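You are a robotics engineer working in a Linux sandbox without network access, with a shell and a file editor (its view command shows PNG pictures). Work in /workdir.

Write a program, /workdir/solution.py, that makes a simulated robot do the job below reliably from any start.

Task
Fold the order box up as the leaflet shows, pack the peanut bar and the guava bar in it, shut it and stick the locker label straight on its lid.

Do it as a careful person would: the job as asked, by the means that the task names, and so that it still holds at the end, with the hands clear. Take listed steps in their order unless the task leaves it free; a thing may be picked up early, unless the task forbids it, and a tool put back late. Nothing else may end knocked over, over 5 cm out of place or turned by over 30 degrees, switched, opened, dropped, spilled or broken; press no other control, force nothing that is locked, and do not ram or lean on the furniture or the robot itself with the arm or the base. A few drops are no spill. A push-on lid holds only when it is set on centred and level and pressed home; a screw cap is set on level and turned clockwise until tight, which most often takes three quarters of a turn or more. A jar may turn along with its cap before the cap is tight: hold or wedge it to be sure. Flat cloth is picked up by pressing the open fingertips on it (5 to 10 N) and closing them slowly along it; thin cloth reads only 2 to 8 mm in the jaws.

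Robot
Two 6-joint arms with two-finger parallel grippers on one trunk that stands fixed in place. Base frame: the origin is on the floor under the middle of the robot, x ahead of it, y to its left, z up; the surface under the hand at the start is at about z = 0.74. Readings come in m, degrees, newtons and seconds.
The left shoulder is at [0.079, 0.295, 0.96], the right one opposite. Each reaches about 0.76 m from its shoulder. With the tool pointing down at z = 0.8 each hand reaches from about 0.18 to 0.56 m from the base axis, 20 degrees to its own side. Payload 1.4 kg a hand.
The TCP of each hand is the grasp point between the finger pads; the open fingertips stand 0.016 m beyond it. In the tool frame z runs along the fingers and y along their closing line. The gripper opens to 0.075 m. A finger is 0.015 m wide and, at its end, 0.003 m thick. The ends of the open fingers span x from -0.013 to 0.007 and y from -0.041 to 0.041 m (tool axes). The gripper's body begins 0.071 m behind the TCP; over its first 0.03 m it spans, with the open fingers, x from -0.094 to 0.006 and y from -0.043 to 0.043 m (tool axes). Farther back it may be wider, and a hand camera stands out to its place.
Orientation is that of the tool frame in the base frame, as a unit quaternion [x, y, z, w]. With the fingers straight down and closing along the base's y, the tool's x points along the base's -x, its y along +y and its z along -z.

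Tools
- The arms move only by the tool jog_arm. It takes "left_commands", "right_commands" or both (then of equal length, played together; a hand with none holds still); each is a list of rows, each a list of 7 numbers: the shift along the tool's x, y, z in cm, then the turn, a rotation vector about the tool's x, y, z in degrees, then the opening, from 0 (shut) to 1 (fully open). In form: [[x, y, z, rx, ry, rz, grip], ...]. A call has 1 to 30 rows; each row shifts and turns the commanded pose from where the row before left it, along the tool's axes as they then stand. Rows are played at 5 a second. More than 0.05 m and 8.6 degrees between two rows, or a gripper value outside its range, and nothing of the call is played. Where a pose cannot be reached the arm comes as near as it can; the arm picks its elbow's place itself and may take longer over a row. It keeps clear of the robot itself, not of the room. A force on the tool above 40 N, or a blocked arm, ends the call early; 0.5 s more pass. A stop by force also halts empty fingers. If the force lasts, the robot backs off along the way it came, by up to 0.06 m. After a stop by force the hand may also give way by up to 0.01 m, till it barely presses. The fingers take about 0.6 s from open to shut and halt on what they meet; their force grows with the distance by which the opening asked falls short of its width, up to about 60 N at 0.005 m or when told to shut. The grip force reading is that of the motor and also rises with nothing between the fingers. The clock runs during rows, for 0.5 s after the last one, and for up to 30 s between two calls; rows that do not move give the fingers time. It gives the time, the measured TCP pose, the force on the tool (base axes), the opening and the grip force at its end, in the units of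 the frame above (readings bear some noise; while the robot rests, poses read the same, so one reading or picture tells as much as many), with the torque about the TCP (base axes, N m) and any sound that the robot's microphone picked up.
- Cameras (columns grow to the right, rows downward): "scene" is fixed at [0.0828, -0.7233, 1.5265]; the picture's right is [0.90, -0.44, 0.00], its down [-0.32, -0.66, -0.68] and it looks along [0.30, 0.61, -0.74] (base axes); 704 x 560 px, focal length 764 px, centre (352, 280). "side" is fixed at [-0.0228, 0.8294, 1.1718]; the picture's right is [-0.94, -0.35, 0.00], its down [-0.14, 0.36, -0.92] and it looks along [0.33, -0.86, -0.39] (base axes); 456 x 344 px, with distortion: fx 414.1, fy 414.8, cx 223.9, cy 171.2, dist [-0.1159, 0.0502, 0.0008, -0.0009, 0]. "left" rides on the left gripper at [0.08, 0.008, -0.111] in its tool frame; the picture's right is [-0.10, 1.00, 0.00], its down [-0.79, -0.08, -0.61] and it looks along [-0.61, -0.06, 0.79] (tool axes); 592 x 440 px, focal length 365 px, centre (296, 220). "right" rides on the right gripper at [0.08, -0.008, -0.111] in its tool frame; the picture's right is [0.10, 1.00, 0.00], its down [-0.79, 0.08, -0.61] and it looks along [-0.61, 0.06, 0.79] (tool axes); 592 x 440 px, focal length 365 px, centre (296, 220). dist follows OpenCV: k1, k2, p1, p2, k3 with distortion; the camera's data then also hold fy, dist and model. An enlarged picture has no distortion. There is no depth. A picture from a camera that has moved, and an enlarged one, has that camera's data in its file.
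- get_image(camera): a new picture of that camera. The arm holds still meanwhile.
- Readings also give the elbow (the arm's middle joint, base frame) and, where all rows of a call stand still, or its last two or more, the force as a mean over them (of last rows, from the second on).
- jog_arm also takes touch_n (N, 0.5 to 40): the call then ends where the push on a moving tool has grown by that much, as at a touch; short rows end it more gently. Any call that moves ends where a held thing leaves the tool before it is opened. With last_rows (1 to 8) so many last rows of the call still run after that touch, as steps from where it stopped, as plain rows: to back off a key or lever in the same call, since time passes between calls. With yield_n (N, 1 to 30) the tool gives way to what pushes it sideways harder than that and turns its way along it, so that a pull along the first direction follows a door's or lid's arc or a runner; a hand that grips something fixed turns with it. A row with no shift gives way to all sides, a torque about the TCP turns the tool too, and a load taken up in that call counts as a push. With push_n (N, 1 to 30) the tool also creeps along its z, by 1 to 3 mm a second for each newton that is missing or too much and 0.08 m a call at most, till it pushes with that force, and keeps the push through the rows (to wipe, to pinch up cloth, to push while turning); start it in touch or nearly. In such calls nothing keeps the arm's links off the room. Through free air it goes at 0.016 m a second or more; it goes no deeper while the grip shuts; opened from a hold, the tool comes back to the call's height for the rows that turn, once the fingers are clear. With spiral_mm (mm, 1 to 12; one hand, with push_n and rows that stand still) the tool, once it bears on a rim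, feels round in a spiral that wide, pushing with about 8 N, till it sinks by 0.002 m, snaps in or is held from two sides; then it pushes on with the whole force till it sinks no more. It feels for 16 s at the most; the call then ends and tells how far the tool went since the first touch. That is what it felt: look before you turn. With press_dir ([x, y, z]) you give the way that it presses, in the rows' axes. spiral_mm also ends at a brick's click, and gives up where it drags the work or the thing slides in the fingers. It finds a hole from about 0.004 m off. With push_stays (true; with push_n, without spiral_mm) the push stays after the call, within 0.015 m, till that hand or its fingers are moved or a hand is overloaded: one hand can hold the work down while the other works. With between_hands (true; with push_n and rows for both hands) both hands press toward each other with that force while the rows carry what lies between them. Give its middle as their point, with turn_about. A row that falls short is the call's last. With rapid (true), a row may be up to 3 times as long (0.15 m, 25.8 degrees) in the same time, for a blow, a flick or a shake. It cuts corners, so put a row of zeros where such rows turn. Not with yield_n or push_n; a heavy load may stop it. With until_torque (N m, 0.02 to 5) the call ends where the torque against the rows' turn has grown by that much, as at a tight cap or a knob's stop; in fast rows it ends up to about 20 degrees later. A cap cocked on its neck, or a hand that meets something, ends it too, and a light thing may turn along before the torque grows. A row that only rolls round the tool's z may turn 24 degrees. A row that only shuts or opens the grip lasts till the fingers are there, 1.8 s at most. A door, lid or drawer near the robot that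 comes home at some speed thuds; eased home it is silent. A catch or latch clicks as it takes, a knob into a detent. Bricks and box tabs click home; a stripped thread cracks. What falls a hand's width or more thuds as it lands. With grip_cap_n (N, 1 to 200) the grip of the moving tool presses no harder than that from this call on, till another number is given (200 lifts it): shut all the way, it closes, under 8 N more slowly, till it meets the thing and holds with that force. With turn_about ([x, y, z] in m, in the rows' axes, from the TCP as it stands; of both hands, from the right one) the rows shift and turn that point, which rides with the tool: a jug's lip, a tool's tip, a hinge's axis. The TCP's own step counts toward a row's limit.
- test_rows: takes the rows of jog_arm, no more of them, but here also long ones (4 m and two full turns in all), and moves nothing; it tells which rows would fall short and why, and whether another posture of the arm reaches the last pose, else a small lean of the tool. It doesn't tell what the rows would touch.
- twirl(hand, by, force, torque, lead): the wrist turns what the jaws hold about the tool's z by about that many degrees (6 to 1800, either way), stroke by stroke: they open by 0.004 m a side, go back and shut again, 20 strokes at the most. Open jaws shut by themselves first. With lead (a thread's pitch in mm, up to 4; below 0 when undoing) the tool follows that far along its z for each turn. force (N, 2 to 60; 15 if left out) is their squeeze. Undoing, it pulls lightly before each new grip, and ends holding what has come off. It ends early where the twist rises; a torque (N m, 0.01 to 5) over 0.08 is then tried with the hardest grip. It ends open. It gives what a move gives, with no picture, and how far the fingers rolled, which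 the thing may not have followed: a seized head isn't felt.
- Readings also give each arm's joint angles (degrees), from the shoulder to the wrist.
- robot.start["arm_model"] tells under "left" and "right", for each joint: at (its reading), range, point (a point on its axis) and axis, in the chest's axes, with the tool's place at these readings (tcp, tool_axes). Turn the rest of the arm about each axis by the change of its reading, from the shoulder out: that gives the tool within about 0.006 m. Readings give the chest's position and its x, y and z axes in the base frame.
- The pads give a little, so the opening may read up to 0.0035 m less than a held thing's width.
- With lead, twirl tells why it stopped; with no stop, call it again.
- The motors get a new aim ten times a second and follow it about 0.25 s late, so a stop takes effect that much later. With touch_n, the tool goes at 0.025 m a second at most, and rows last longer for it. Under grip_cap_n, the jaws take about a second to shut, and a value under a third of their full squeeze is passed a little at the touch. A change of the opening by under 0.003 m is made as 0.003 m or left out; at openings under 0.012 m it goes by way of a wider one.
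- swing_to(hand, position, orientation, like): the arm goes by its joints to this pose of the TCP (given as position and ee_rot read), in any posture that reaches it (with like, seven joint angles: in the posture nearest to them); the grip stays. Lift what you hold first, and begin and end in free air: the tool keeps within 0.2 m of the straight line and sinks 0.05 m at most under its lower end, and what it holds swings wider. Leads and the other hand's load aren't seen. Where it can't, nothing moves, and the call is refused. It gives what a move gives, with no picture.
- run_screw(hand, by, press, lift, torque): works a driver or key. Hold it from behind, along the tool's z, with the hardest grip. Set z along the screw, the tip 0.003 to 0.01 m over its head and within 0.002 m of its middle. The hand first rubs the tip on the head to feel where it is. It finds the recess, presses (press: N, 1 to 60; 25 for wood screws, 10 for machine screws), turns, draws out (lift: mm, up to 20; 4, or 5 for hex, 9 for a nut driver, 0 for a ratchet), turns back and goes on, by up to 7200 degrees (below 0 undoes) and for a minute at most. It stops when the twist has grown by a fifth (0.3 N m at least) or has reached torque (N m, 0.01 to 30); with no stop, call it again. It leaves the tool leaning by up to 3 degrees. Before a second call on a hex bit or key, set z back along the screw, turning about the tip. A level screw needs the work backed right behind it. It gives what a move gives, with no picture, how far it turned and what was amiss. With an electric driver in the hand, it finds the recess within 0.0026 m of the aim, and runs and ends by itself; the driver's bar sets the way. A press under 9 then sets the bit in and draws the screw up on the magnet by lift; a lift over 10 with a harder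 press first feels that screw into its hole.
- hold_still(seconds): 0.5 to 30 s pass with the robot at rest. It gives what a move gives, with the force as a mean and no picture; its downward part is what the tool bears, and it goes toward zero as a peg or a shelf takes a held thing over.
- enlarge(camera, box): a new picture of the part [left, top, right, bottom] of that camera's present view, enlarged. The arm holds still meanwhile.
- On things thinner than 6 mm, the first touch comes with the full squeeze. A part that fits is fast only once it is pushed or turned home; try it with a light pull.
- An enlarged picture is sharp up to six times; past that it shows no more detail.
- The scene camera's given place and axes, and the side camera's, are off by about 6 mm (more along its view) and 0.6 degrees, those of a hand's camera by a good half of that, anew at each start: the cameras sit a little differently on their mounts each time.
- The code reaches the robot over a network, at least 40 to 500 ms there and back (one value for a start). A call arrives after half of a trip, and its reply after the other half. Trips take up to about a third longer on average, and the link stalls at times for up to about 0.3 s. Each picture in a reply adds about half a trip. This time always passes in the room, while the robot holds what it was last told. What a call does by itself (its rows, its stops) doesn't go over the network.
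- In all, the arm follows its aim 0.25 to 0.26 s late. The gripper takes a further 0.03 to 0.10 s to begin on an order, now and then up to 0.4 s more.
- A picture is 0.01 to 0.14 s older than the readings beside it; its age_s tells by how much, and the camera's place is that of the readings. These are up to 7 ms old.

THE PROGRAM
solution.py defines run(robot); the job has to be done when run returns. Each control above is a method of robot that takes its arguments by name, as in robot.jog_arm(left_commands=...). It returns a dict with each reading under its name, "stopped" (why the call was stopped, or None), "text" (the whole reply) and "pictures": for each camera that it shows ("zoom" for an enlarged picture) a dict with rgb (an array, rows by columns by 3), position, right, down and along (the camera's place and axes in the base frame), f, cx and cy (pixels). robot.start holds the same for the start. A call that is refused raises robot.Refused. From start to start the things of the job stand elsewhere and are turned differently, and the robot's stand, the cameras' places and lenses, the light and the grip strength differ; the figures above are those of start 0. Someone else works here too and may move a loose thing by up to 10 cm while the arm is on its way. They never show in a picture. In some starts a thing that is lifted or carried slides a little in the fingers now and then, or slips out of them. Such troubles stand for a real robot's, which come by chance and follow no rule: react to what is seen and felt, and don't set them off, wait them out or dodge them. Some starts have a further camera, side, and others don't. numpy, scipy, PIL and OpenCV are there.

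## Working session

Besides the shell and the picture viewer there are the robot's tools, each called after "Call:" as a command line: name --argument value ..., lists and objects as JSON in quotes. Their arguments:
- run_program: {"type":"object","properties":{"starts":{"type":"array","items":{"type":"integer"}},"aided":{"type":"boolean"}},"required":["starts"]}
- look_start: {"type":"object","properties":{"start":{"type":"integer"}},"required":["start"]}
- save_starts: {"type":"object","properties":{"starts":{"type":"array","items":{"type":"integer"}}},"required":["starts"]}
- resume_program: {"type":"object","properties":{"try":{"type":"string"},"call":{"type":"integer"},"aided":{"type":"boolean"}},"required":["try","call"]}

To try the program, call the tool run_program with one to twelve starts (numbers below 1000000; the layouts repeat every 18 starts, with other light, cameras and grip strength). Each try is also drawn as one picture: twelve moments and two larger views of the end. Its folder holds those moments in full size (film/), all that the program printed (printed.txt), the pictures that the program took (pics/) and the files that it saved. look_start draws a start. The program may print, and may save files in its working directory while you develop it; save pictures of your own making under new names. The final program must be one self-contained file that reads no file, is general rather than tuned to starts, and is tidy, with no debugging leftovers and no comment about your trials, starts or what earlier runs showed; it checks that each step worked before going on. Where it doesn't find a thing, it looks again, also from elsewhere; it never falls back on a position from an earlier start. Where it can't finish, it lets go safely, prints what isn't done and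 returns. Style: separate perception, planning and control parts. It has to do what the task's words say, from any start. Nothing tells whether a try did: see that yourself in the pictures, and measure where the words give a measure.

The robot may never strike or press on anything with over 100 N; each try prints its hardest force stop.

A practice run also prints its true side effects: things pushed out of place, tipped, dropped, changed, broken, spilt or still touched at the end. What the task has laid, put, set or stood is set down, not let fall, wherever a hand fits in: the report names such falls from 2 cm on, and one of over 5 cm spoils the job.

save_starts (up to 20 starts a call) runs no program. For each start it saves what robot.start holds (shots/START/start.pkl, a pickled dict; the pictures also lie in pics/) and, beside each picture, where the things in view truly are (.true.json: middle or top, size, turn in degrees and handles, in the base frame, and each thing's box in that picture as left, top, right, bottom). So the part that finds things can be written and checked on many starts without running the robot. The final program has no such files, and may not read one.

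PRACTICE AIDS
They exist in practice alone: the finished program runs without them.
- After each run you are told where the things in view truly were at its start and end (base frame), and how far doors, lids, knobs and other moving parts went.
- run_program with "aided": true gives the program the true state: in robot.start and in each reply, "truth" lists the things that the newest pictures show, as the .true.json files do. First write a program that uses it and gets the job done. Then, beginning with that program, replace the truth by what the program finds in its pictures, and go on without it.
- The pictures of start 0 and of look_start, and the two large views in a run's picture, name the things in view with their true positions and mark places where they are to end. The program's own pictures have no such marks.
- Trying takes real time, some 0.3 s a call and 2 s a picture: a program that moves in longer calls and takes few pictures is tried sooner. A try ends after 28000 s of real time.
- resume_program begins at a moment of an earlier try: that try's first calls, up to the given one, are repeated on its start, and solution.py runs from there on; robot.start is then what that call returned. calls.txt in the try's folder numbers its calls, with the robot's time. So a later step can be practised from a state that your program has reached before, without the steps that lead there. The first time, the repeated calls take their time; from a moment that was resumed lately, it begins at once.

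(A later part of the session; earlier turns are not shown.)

```bash
cd /workdir && for r in 048 055 056 060 066 071 074 080 081; do echo "== $r"; grep . runs/${r}_*/printed.txt | cut -c1-170 | grep -v "^  >>" | head -42 | awk 'NR<=42' | sed 's/ | [lr] .*//' | tail -22; done; cat exp/e16.py | cut -c1-250; ls -la --time-style=full-iso runs/084*/ runs/083*/ | head -30
```

```text
== 048
39 76s slide6 box 381,46,-4.4
# S1 left (-30, 1) cost 1.65 | hold (100, -75, 1.5) [-0.   -0.57] | cpu 2.6
51 131s S126 box 382,47,-5.1 TILT34 bottom=34 front=51 back=33 ro=2
CHECKPOINT S1 048_start4 53
54 142s placed box 348,0,0.4 TILT1 front=62 back=30
EXC Failure('a move ended early: out of reach') [('main', 1364), ('lead', 824), ('follow', 678), ('_play', 699)]
== 055
148 493s lift7 box 353,2,2.1 front=82 back=80 lid=8? tuck=2? lfe=90 lbe=81 lo=6 lt=5 li=5 rfe=86 rbe=82 rw=67?
149 495s lift10 box 353,2,2.1 front=82 back=80 lid=8? tuck=2? lfe=90 lbe=81 lt=1 li=1 rfe=86 rbe=82 rw=67?
150 497s lift12 box 353,2,2.1 front=82 back=80 lid=8? tuck=2? lfe=90 lbe=81 lt=1 li=1 rfe=86 rbe=82 rw=67?
151 498s lift13 box 353,2,2.1 front=82 back=80 lid=8? tuck=2? lfe=90 lbe=81 lt=1 li=1 rfe=86 rbe=82 rw=67?
152 500s lift14 box 353,2,2.1 front=82 back=80 lid=8? tuck=2? lfe=90 lbe=81 lo=2 lt=1 li=1 rfe=86 rbe=82 rw=67?
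153 502s lift15 box 353,2,2.1 front=82 back=80 lid=8? tuck=2? lfe=90 lbe=81 lo=10 lt=8 li=7 rfe=86 rbe=82 rw=67?
154 505s lift17 box 353,2,2.1 front=82 back=80 lid=8? tuck=2? lfe=90 lbe=81 lo=57 lt=8 li=7 rfe=86 rbe=82 rw=67?
155 510s lift21 box 353,2,2.1 front=82 back=80 lid=8? tuck=2? lfe=90 lbe=81? lo=25 lt=1 li=1 rfe=86 rbe=82 rw=67?
CHECKPOINT lift 055_start4 155
# roll left (-1, 24, 0) cost 1.84 | hold (10, -190, 1.5, 0) [ 0.01 -0.17] | cpu 0.3
160 525s roll4 box 353,2,2.0 front=82 back=80 lid=8? tuck=2? lfe=90 lbe=81 lo=55 lt=6 li=5 rfe=86 rbe=82 rw=66?
161 527s roll6 box 353,1,2.0 TILT4 front=82 back=79 lid=8? tuck=2? lfe=90 lbe=88 lo=85 lt=6 li=5 rfe=86 rbe=82 rw=66? ro=4
162 529s roll7 box 353,1,2.0 TILT4 front=82 back=79 lid=8? tuck=2? lfe=101 lbe=98 lo=92 lt=12 li=9 rfe=86 rbe=82 rw=66? ro=4
163 530s roll8 box 353,2,2.0 front=81 back=78 lid=8? tuck=2? lfe=111 lbe=105 lo=93 lt=34 li=13 rfe=86 rbe=82 rw=66?
165 532s roll9 box 353,2,2.2 front=81 back=78 lid=8? tuck=2? lfe=106 lbe=102 lo=92 lt=68 li=17 rfe=86? rbe=82 rw=66?
166 534s roll10 box 353,2,2.2 front=81 back=79 lid=8? tuck=2? lfe=105 lbe=101 lo=92 lt=65 li=49 rfe=86? rbe=82 rw=66?
167 535s roll11 box 353,2,2.2 front=81 back=79 lid=8? tuck=2? lfe=92 lbe=94 lo=90 lt=66 li=60 rfe=86? rbe=82? rw=66?
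168 537s roll12 box 353,2,2.2 front=81 back=80 lid=8? tuck=2? lfe=90 lbe=91 lo=90 lt=57 li=100 rfe=86? rbe=82 rw=66?
169 538s roll13 box 353,2,2.2 front=81 back=80 lid=8? tuck=2? lfe=90 lbe=90 lo=90 lt=59 li=115 rfe=86? rbe=82 rw=66?
172 542s roll14 box 353,2,2.1 front=82 back=81 lid=8? tuck=2? lfe=90 lbe=90 lo=90 lt=60 li=120 rfe=86? rbe=82 rw=66?
173 545s roll16 box 353,2,2.1 front=81 back=81 lid=8? tuck=2? lfe=87 lbe=81 lo=55 lt=37 li=72 rfe=86 rbe=82 rw=66?
CHECKPOINT roll 055_start4 173
== 056
86 265s left back ear5 box 348,35,0.0 front=78 back=85 lid=1? tuck=2? lfe=94 lbe=65 rbe=-1
88 278s left back ear9 box 348,35,0.4 front=78 back=74 lid=1? tuck=2? lfe=94 lbe=152 rbe=-1
89 282s left back ear14 box 348,35,0.2 front=78 back=73 lid=1? tuck=2? lfe=76 lbe=90 rbe=-1
# right front ear right (0, 8) cost 0.79 | hold (10, 190, 1.5, 0) [-0. -0.] | cpu 0.2
97 305s right front ear3 box 349,35,0.4 front=86 back=73 lid=1? tuck=2? lfe=76 lbe=90 rfe=19 rbe=-1
98 307s right front ear5 box 349,35,0.4 front=88 back=73 lid=1? tuck=2? lfe=76 lbe=90 rfe=59 rbe=-1
100 319s right front ear9 box 349,35,0.4 front=78 back=73 lid=1? tuck=2? lfe=76 lbe=90 rfe=154 rbe=-1
101 323s right front ear14 box 349,35,0.2 front=78 back=73 lid=1? tuck=2? lfe=76 lbe=90 rfe=92 rbe=-1
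# right back ear right (0, 0) cost 0.77 | hold (10, 190, 1.5, 0) [-0. -0.] | cpu 0.1
106 332s right back ear3 box 349,35,0.0 front=78 back=84 lid=1? tuck=2? lfe=76 lbe=90 rfe=92 rbe=20
107 334s right back ear5 box 349,35,0.0 front=78 back=87 lid=1? tuck=2? lfe=76 lbe=90 rfe=92 rbe=61
109 347s right back ear9 box 349,35,0.3 front=78 back=71 lid=1? tuck=2? lfe=76 lbe=90 rfe=92 rbe=153
110 351s right back ear14 box 349,35,0.2 front=78 back=71 lid=1? tuck=2? lfe=76 lbe=90 rfe=91 rbe=91
CHECKPOINT ears 056_start4 110
# F right (90, (-12, -25), -40) cost -0.19 | hold (10, 190, 1.5, 0) [-0. -0.] | cpu 0.2
114 370s F6 box 349,34,0.3 front=82 back=71 lid=1? tuck=2? lfe=76 lbe=90 rfe=91 rbe=91
# B right (0, 0) cost -0.01 | hold (10, 190, 1.5, 0) [-0. -0.] | cpu 0.1
118 391s B7 box 349,35,0.3 front=82 back=80 lid=1 tuck=1 lfe=76 lbe=90 rfe=91? rbe=91
CHECKPOINT re 056_start4 118
# lift left (-1, 0) cost 0.42 | hold (-10, -30, 1.5, 90) [-0.34 -0.  ] | cpu 0.2
128 429s lift21 box 349,35,0.4 front=80 back=80 lid=1? tuck=1? lfe=80 lbe=90? lo=23 lt=1 li=1 rfe=91 rbe=91
CHECKPOINT lift 056_start4 128
== 060
right None 0.00 {'lid': (0, 6), 'tuck': (0, 6), 'right wing': (0, 6)} margin 54
134 440s at box 349,35,0.5 front=80 back=80 lid=1? tuck=1? lfe=80? lbe=90? lo=23 lt=1 li=1 rfe=91 rbe=91
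137 443s hold1 box 349,35,0.1 front=80 back=80 lid=1? tuck=1? lfe=80? lbe=90? lo=23 lt=1 li=1 rfe=91 rbe=91
138 446s hold2 box 348,34,0.5 front=85 back=90 lid=1? tuck=1? lfe=80? lbe=90? lo=23 lt=1 li=1 rfe=90 rbe=90
139 448s hold3 box 348,34,0.5 front=88 back=92 lid=1? tuck=1? lfe=80? lbe=90? lo=23 lt=1 li=1 rfe=90 rbe=90
140 449s hold4 box 348,34,0.2 front=88 back=92 lid=1? tuck=1? lfe=80? lbe=90? lo=23 lt=1 li=1 rfe=90 rbe=90
CHECKPOINT hold 060_start4 141
== 066
left (-1, 24, -10) 5.41 {'tuck': (-4, 15), 'left wing': (4, 9), 'lid': (4, 9)} margin 22
149 470s roll10 box 349,34,0.3 front=88 back=91 lid=1? tuck=1? lfe=90 lbe=90 lw=-1 lo=90 lt=95 li=26 rfe=90 rbe=90
150 473s roll12 box 349,34,0.3 front=88 back=91 lid=1? tuck=1? lfe=90 lbe=90 lw=-1? lo=90 lt=99 li=52 rfe=90 rbe=90
153 476s roll13 box 349,34,0.3 front=88 back=91 lid=1? tuck=1? lfe=90 lbe=90 lw=-1? lo=89 lt=90 li=73 rfe=90 rbe=90
156 480s roll14 box 349,34,0.5 front=88 back=91 lid=1? tuck=1? lfe=90 lbe=90 lw=-1? lo=90 lt=71 li=101 rfe=90 rbe=90
160 485s roll15 box 350,33,0.3 front=88 back=91 lid=1? tuck=1? lfe=90 lbe=90 lw=-1? lo=90 lt=80 li=99 rfe=90 rbe=90
CHECKPOINT rolled 066_start4 160
161 487s pinch box 350,33,0.3 front=88 back=91 lid=1? tuck=1? lfe=90 lbe=90 lw=-1? lo=90 lt=81 li=99 rfe=90 rbe=90
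    [90.3, 81.1, 99.4]
163 490s press box 350,33,0.3 front=88 back=91 lid=1? tuck=1? lfe=90 lbe=90 lw=-1? lo=90 lt=81 li=99 rfe=90 rbe=90
    [90.3, 81.1, 99.4]
164 491s open box 350,33,0.3 front=88 back=91 lid=1? tuck=1? lfe=90 lbe=90 lw=-1? lo=90 lt=81 li=99 rfe=90 rbe=90
    [89.6, 81.1, 98.8]
165 494s up box 350,33,0.2 front=88 back=91 lid=1? tuck=1? lfe=90 lbe=90 lw=-1 lo=90 lt=81 li=98 rfe=90 rbe=90
    [89.6, 81.1, 98.1]
CHECKPOINT up 066_start4 165
== 071
# lift right (1, 0) cost 0.97 | hold (-10, 88, 59.6) [-0.34  0.  ] | cpu 0.3
183 544s lift21 box 353,34,1.3 front=88 back=91? lid=-1 tuck=1? lw=-1 lt=95 li=85 rfe=90? rbe=90? ro=23 rt=1 ri=1
# roll right (1, 24, -10) cost 0.52 | hold (-10, 88, 59.6) [-0.24  0.24] | cpu 0.3
194 582s roll14 box 353,35,1.5 front=88 back=91 lid=-1? tuck=1? lw=-1 lt=94 li=86 rt=71 ri=104
CHECKPOINT near 071_start4 194
195 584s up box 353,35,1.5 front=88 back=91 lid=-1? tuck=1? lw=-1 lt=94 li=86 rt=71 ri=104
196 586s pinch box 353,35,1.5 front=88 back=91 lid=-1? tuck=1? lw=-1 lt=94 li=86 rt=69 ri=107
197 589s slide box 353,34,1.2 front=88 back=91 lid=-1? tuck=1? lw=-1 lt=94 li=86 rt=80 ri=101
198 592s off box 353,34,1.2 front=88 back=91 lid=-1? tuck=1? lw=-1 lt=94 li=86 rt=80 ri=99
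right None 0.00 {} margin 35
206 610s top5 box 354,33,1.2 front=89 back=90 lid=-1 tuck=1 lw=-1? lt=93 li=86?
211 615s end box 354,33,1.5 front=89 back=91 lid=-1? tuck=1 lw=-1 lt=93 li=86
CHECKPOINT tray 071_start4 212
== 074
right None 0.00 {} margin 45
left 0 0.11 {'lid': (8, 10)} margin 21
261 721s wing6 box 354,34,0.9 front=90 back=91 lid=2 tuck=1 lw=87 lt=93 li=86
267 737s wing10 box 354,34,0.9 front=90 back=88 lid=-4 tuck=1 lw=159 lt=93 li=86
268 741s wing15 box 354,34,0.9 front=90 back=89 lid=-2 tuck=1 lw=95 lt=93 li=86
left None 0.00 {} margin 30
right 0 0.10 {'lid': (8, 10)} margin 20
280 772s wing3 box 353,34,0.8 front=90 back=91 lid=8 tuck=1 lw=95 lt=93 li=86 rw=11
281 773s wing4 box 353,33,0.8 front=90 back=91 lid=8 lw=95 lt=93 li=86 rw=23
282 774s wing5 box 353,33,0.8 front=90 back=91 lid=7 lw=95 lt=93 li=86 rw=46
283 776s wing6 box 353,33,0.8 front=90 back=91 lid=7 lw=95 lt=93 li=86 rw=68
284 777s wing7 box 353,33,0.8 front=90 back=90 lw=95 lt=93 li=86 rw=112
285 778s wing8 box 353,33,0.8 front=90 back=90 lid=-2 lw=95 lt=93 li=86 rw=131
286 779s wing9 box 353,33,0.8 front=90 back=89 lid=-4 lw=95 lt=93 li=86 rw=141
289 791s wing10 box 353,33,0.8 front=90 back=88 lid=-5 lw=95 lt=93 li=86 rw=163
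290 795s wing15 box 353,33,0.8 front=90 back=89 lid=-2 lw=95 lt=93 li=86 rw=97
CHECKPOINT wings 074_start4 294
left (-1, 30, 0) 0.25 {} margin 15
299 819s tuck3 box 353,33,0.8 front=90 back=89 lid=-2 lw=95 lt=93 li=86 rw=97
302 832s tuck7 box 361,33,-0.1 front=90 back=90 lid=7 tuck=64 lw=95 lt=93 li=86 rw=97
303 837s tuck11 box 360,34,1.0 front=90 back=90 lid=1 tuck=36 lw=95 lt=93 li=86 rw=97
CHECKPOINT tuck 074_start4 303
== 080
299 821s tuck8 box 350,34,0.1 TILT1 front=90 back=89 tuck=83 lw=95 lt=93 li=86 rw=97
302 832s tuck9 box 351,34,-0.1 TILT4 front=90 back=89 tuck=107 lw=95 lt=93 li=86 rw=97
303 838s tuck13 box 351,34,-0.1 front=90 back=89 tuck=63 lw=95 lt=93 li=86 rw=97
CHECKPOINT tuck 080_start4 303
left 25 0.82 {'front': (3, 10)} margin 18
305 844s shut1 box 351,34,-0.1 front=90 back=89 tuck=63 lw=95 lt=93 li=86 rw=97
306 846s shut2 box 351,34,-0.1 front=90 back=90 lid=4 tuck=88 lw=95 lt=93 li=86 rw=97
307 847s shut3 box 351,34,-0.1 front=90 back=90 lid=7 tuck=110 lw=95 lt=93 li=86 rw=97
308 848s shut4 box 351,34,-0.1 front=90 back=90 lid=4 tuck=122 lw=95 lt=93 li=86 rw=97
310 852s shut5 box 345,37,1.5 front=90 back=91 lid=5 tuck=139 lw=95 lt=93 li=86 rw=97
311 854s shut6 box 335,33,2.0 front=90 back=91 lid=8 tuck=137 lw=95 lt=93 li=86 rw=97
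313 856s shut7 box 333,32,2.5 front=90 back=91 lid=13 tuck=141 lw=95 lt=93 li=86 rw=97
314 859s shut8 box 329,31,2.9 front=90 back=91 lid=18 tuck=143 lw=95 lt=93 li=86 rw=97
315 860s shut9 box 328,31,3.0 front=90 back=91 lid=27 tuck=143 lw=95 lt=93 li=86 rw=97
317 862s shut10 box 327,31,2.9 front=90 back=91 lid=42 tuck=142 lw=95 lt=93 li=86 rw=97
318 865s shut11 box 322,30,2.6 front=90 back=91 lid=22 tuck=135 lw=95 lt=93 li=86 rw=97
319 866s shut12 box 321,30,2.3 front=90 back=90 lid=6 tuck=136 lw=95 lt=93 li=86 rw=97
320 868s shut13 box 321,30,1.9 TILT5 front=90 back=90 lid=13 tuck=135 lw=95 lt=93 li=86 rw=97
322 879s shut14 box 312,31,-0.0 TILT49 front=90 back=87 lid=62 tuck=136 lw=94 lt=93 li=86 rw=97
323 880s shut15 box 283,33,-1.3 TILT55 front=90 back=88 lid=62 tuck=136 lw=94 lt=93 li=86 rw=97
325 883s shut16 box 261,42,-0.1 TILT2 front=90 back=89 lid=-5 tuck=134 lw=94 lt=93 li=86 rw=97
CHECKPOINT shut 080_start4 325
== 081
left 25 0.82 {'front': (3, 8)} margin 18
305 844s shut1 box 351,34,-0.1 front=90 back=89 tuck=63 lw=95 lt=93 li=86 rw=97
306 846s shut2 box 351,34,-0.1 front=90 back=90 lid=4 tuck=89 lw=95 lt=93 li=86 rw=97
307 847s shut3 box 351,34,-0.1 front=90 back=90 lid=8 tuck=106 lw=95 lt=93 li=86 rw=97
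308 849s shut4 box 351,34,-0.1 front=90 back=91 lid=13 tuck=113 lw=95 lt=93 li=86 rw=97
310 852s shut5 box 350,34,0.1 front=90 back=91 lid=25 tuck=119 lw=95 lt=93 li=86 rw=96
311 854s shut6 box 350,34,0.2 front=90 back=91 lid=49 tuck=121 lw=95 lt=93 li=86 rw=96
312 856s shut7 box 350,34,0.2 front=90 back=91 lid=65 tuck=119 lw=95 lt=93 li=86 rw=96
314 858s shut8 box 353,33,0.2 front=90 back=91 lid=78 tuck=117 lw=95 lt=93 li=86 rw=96
CHECKPOINT in 081_start4 314
315 861s press1 box 359,32,-0.1 front=90 back=91 lid=74 tuck=102 lw=95 lt=93 li=86 rw=96
317 862s press2 box 359,32,-0.1 front=90 back=91 lid=78 tuck=99 lw=95 lt=93 li=86 rw=96
318 864s press3 box 359,32,-0.1 front=89 back=91 lid=91 tuck=89 lw=95 lt=93 li=86 rw=96
320 875s press4 box 359,32,-0.1 front=89 back=91 lid=91 tuck=88 lw=95 lt=93 li=86 rw=96
321 876s press5 box 359,32,-0.1 front=89 back=91 lid=91 tuck=88 lw=95 lt=93 li=86 rw=96
323 879s press6 box 359,32,-0.1 front=89 back=91 lid=91 tuck=88 lw=95 lt=93 li=86 rw=96
CHECKPOINT shut 081_start4 323
def main(robot):
    global D
    d=D=restore('033_start4','S2'); w=d.world; H=d.hands
    w.angles.update(back=75,lid=7); d.body.truth['order box back wall']['now']=75; d.body.truth['order box lid']['now']=7
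    h=Hinge(w,'front'); ms=[]; a0=w.angles['front']
    for side,hd,ln,al in product(SIDES,range(-180,180,30),[(x,y) for x in (-10,-25) for y in (-25,0,25)],(-40,40)):
        R=w.box[:3,:3]@hand(hd,ln); P=lambda *a,**k:pushing(w,h,R,al,45,*a,**k)
        s0=P(a0,0,10); st=[Step(shifted(s0.tip,.04*Z)),s0,P(a0,0)]
        ms.append(Move(side,st+[P(140)],0,(hd,ln,al)))
    m=H.prepare(ms,['front','left front ear','right front ear'],[(10,v,1.5,0) for v in (-190,190)]); H.lead(m.side,m.steps[1:3])
    R=m.steps[0].tip[:3,:3]; al=m.note[2]
    for wait,f in ((0,1),(0,1),(30,1),(0,2),(20,2),(0,3)):
        h=Hinge(w,'front')
        H.lead(m.side,[P(a) for a in (55,75,95,115,130,142) if a>w.angles['front']]+[P(142,f)]); d.look('front'); d.show(f'max {wait} {f}')
        if wait: d.body.call('hold_still',seconds=wait); d.look('front'); d.show('waited')
        H.lead(m.side,[P(a,e,c) for a,e,c in ((130,.8,0),(110,.5,0),(90,0,0),(70,0,12))]); d.look('front'); d.show('rest')
runs/083_start4/:
total 6668
drwxr-xr-x  4 agent agent    4096 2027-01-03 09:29:50.494026624 +0000 .
drwxr-xr-x 93 agent agent    4096 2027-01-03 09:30:12.298027544 +0000 ..
-rw-r--r--  1 agent agent    6663 1970-01-01 00:00:00.000000000 +0000 calls.txt
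-rw-r--r--  1 agent agent 1957691 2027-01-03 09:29:27.042501110 +0000 ck_label.pkl
drwxr-xr-x  2 agent agent    4096 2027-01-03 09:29:50.490026624 +0000 film
-rw-r--r--  1 agent agent  795947 1970-01-01 00:00:00.000000000 +0000 film.png
-rw-r--r--  1 agent agent 3952922 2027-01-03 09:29:27.046025635 +0000 log.pkl
drwxr-xr-x  2 agent agent    4096 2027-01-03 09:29:27.029736051 +0000 pics
-rw-r--r--  1 agent agent    3223 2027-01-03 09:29:27.046025635 +0000 printed.txt
-rw-r--r--  1 agent agent   84837 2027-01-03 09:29:06.098766950 +0000 solution.py

runs/084_start4/:
total 13240
drwxr-xr-x  4 agent agent     4096 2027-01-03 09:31:35.414031050 +0000 .
drwxr-xr-x 93 agent agent     4096 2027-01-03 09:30:12.298027544 +0000 ..
-rw-r--r--  1 agent agent     7063 1970-01-01 00:00:00.000000000 +0000 calls.txt
-rw-r--r--  1 agent agent  1968040 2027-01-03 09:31:22.630371465 +0000 ck_laid.pkl
drwxr-xr-x  2 agent agent     4096 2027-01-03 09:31:35.406031049 +0000 film
-rw-r--r--  1 agent agent   949452 1970-01-01 00:00:00.000000000 +0000 film.png
-rw-r--r--  1 agent agent 10520373 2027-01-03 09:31:22.638030511 +0000 log.pkl
drwxr-xr-x  2 agent agent     4096 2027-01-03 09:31:22.620789288 +0000 pics
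-rw-r--r--  1 agent agent     3475 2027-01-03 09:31:22.638030511 +0000 printed.txt
-rw-r--r--  1 agent agent    85009 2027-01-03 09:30:12.303530764 +0000 solution.py
```

```bash
cd /workdir && df -h . | tail -1 && du -sh runs && ls runs/084_start4/pics | head -30 && cat runs/084_start4/pics/*zoom.json | head -c 700; echo; tail -5 runs/084_start4/calls.txt; python3 - <<'E'
import json,glob
for f in glob.glob('/workdir/shots/4/pics/*scene.true.json'):
    T=json.load(open(f)); T=T if isinstance(T,list) else T['things']
    for t in T[:7]: print(json.dumps(t)[:420])
E
```

```text
/dev/vda        252G  3.0G   79G   4% /
1.5G	runs
407_right.json
407_right.png
411_zoom.json
411_zoom.png
412_zoom.json
412_zoom.png
413_zoom.json
413_zoom.png
415_zoom.json
415_zoom.png
420_zoom.json
420_zoom.png
421_zoom.json
421_zoom.png
422_zoom.json
422_zoom.png
424_zoom.json
424_zoom.png
425_zoom.json
425_zoom.png
428_zoom.json
428_zoom.png
{"position": [0.4614, -0.5593, 1.5444], "right": [0.9995, 0.0324, 0.0], "down": [0.0248, -0.7648, -0.6438], "along": [-0.0209, 0.6434, -0.7652], "f": 6963.4, "cx": 942.4, "cy": -158.3, "age_s": 0.041}{"position": [0.4614, -0.5593, 1.5444], "right": [0.9995, 0.0324, 0.0], "down": [0.0248, -0.7648, -0.6438], "along": [-0.0209, 0.6434, -0.7652], "f": 3859.2, "cx": 679.2, "cy": 27.0, "age_s": 0.025}{"position": [0.4614, -0.5593, 1.5444], "right": [0.9995, 0.0324, 0.0], "down": [0.0248, -0.7648, -0.6438], "along": [-0.0209, 0.6434, -0.7652], "f": 4793.8, "cx": 821.3, "cy": 145.9, "age_s": 0.043}{"position": [0.4614, -0.5593, 1.5444], "right": [0.9995, 0.0324, 0.0], "down": [0.0248, -0.7648, -0.64
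352 924.7 s jog_arm
353 925.0 s enlarge
354 925.4 s enlarge
355 927.7 s jog_arm
356 928.0 s enlarge
{"name": "order box", "centre": [0.365, 0.065, 0.741], "size": [0.186, 0.113, 0.003], "yaw": -96.0, "tilt": 0, "foot_top_z": [0.74, 0.743], "box": [266, 261, 351, 351]}
{"name": "peanut bar", "centre": [0.58, 0.353, 0.748], "size": [0.052, 0.085, 0.017], "yaw": 123.0, "tilt": 0, "foot_top_z": [0.74, 0.757], "box": [402, 179, 450, 212]}
{"name": "order box inside", "top": [0.369, 0.064, 0.743], "size": [0.142, 0.086], "yaw": -96.0}
{"name": "guava bar", "centre": [0.319, 0.309, 0.748], "size": [0.052, 0.085, 0.017], "yaw": 105.0, "tilt": 0, "foot_top_z": [0.74, 0.757], "box": [276, 192, 321, 220]}
{"name": "locker label", "centre": [0.524, -0.265, 0.815], "size": [0.076, 0.046, 0.0], "yaw": -123.0, "tilt": 0, "foot_top_z": [0.815, 0.816], "box": [379, 442, 440, 509]}
{"name": "order box right front ear", "centre": [0.269, -0.04, 0.741], "handles": [[0.271, -0.06, 0.741]], "moves": "turns", "axis": [-0.99, 0.11, 0.0], "pivot": [0.27, -0.015, 0.741], "now": -0.0, "shut_open": [90.0, 0.0], "box": [231, 337, 265, 368]}
{"name": "order box right outer wall", "centre": [0.352, -0.057, 0.741], "moves": "turns", "axis": [-0.99, 0.11, 0.0], "pivot": [0.355, -0.028, 0.741], "now": -0.0, "shut_open": [90.0, 0.0], "box": [257, 343, 334, 383]}
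```

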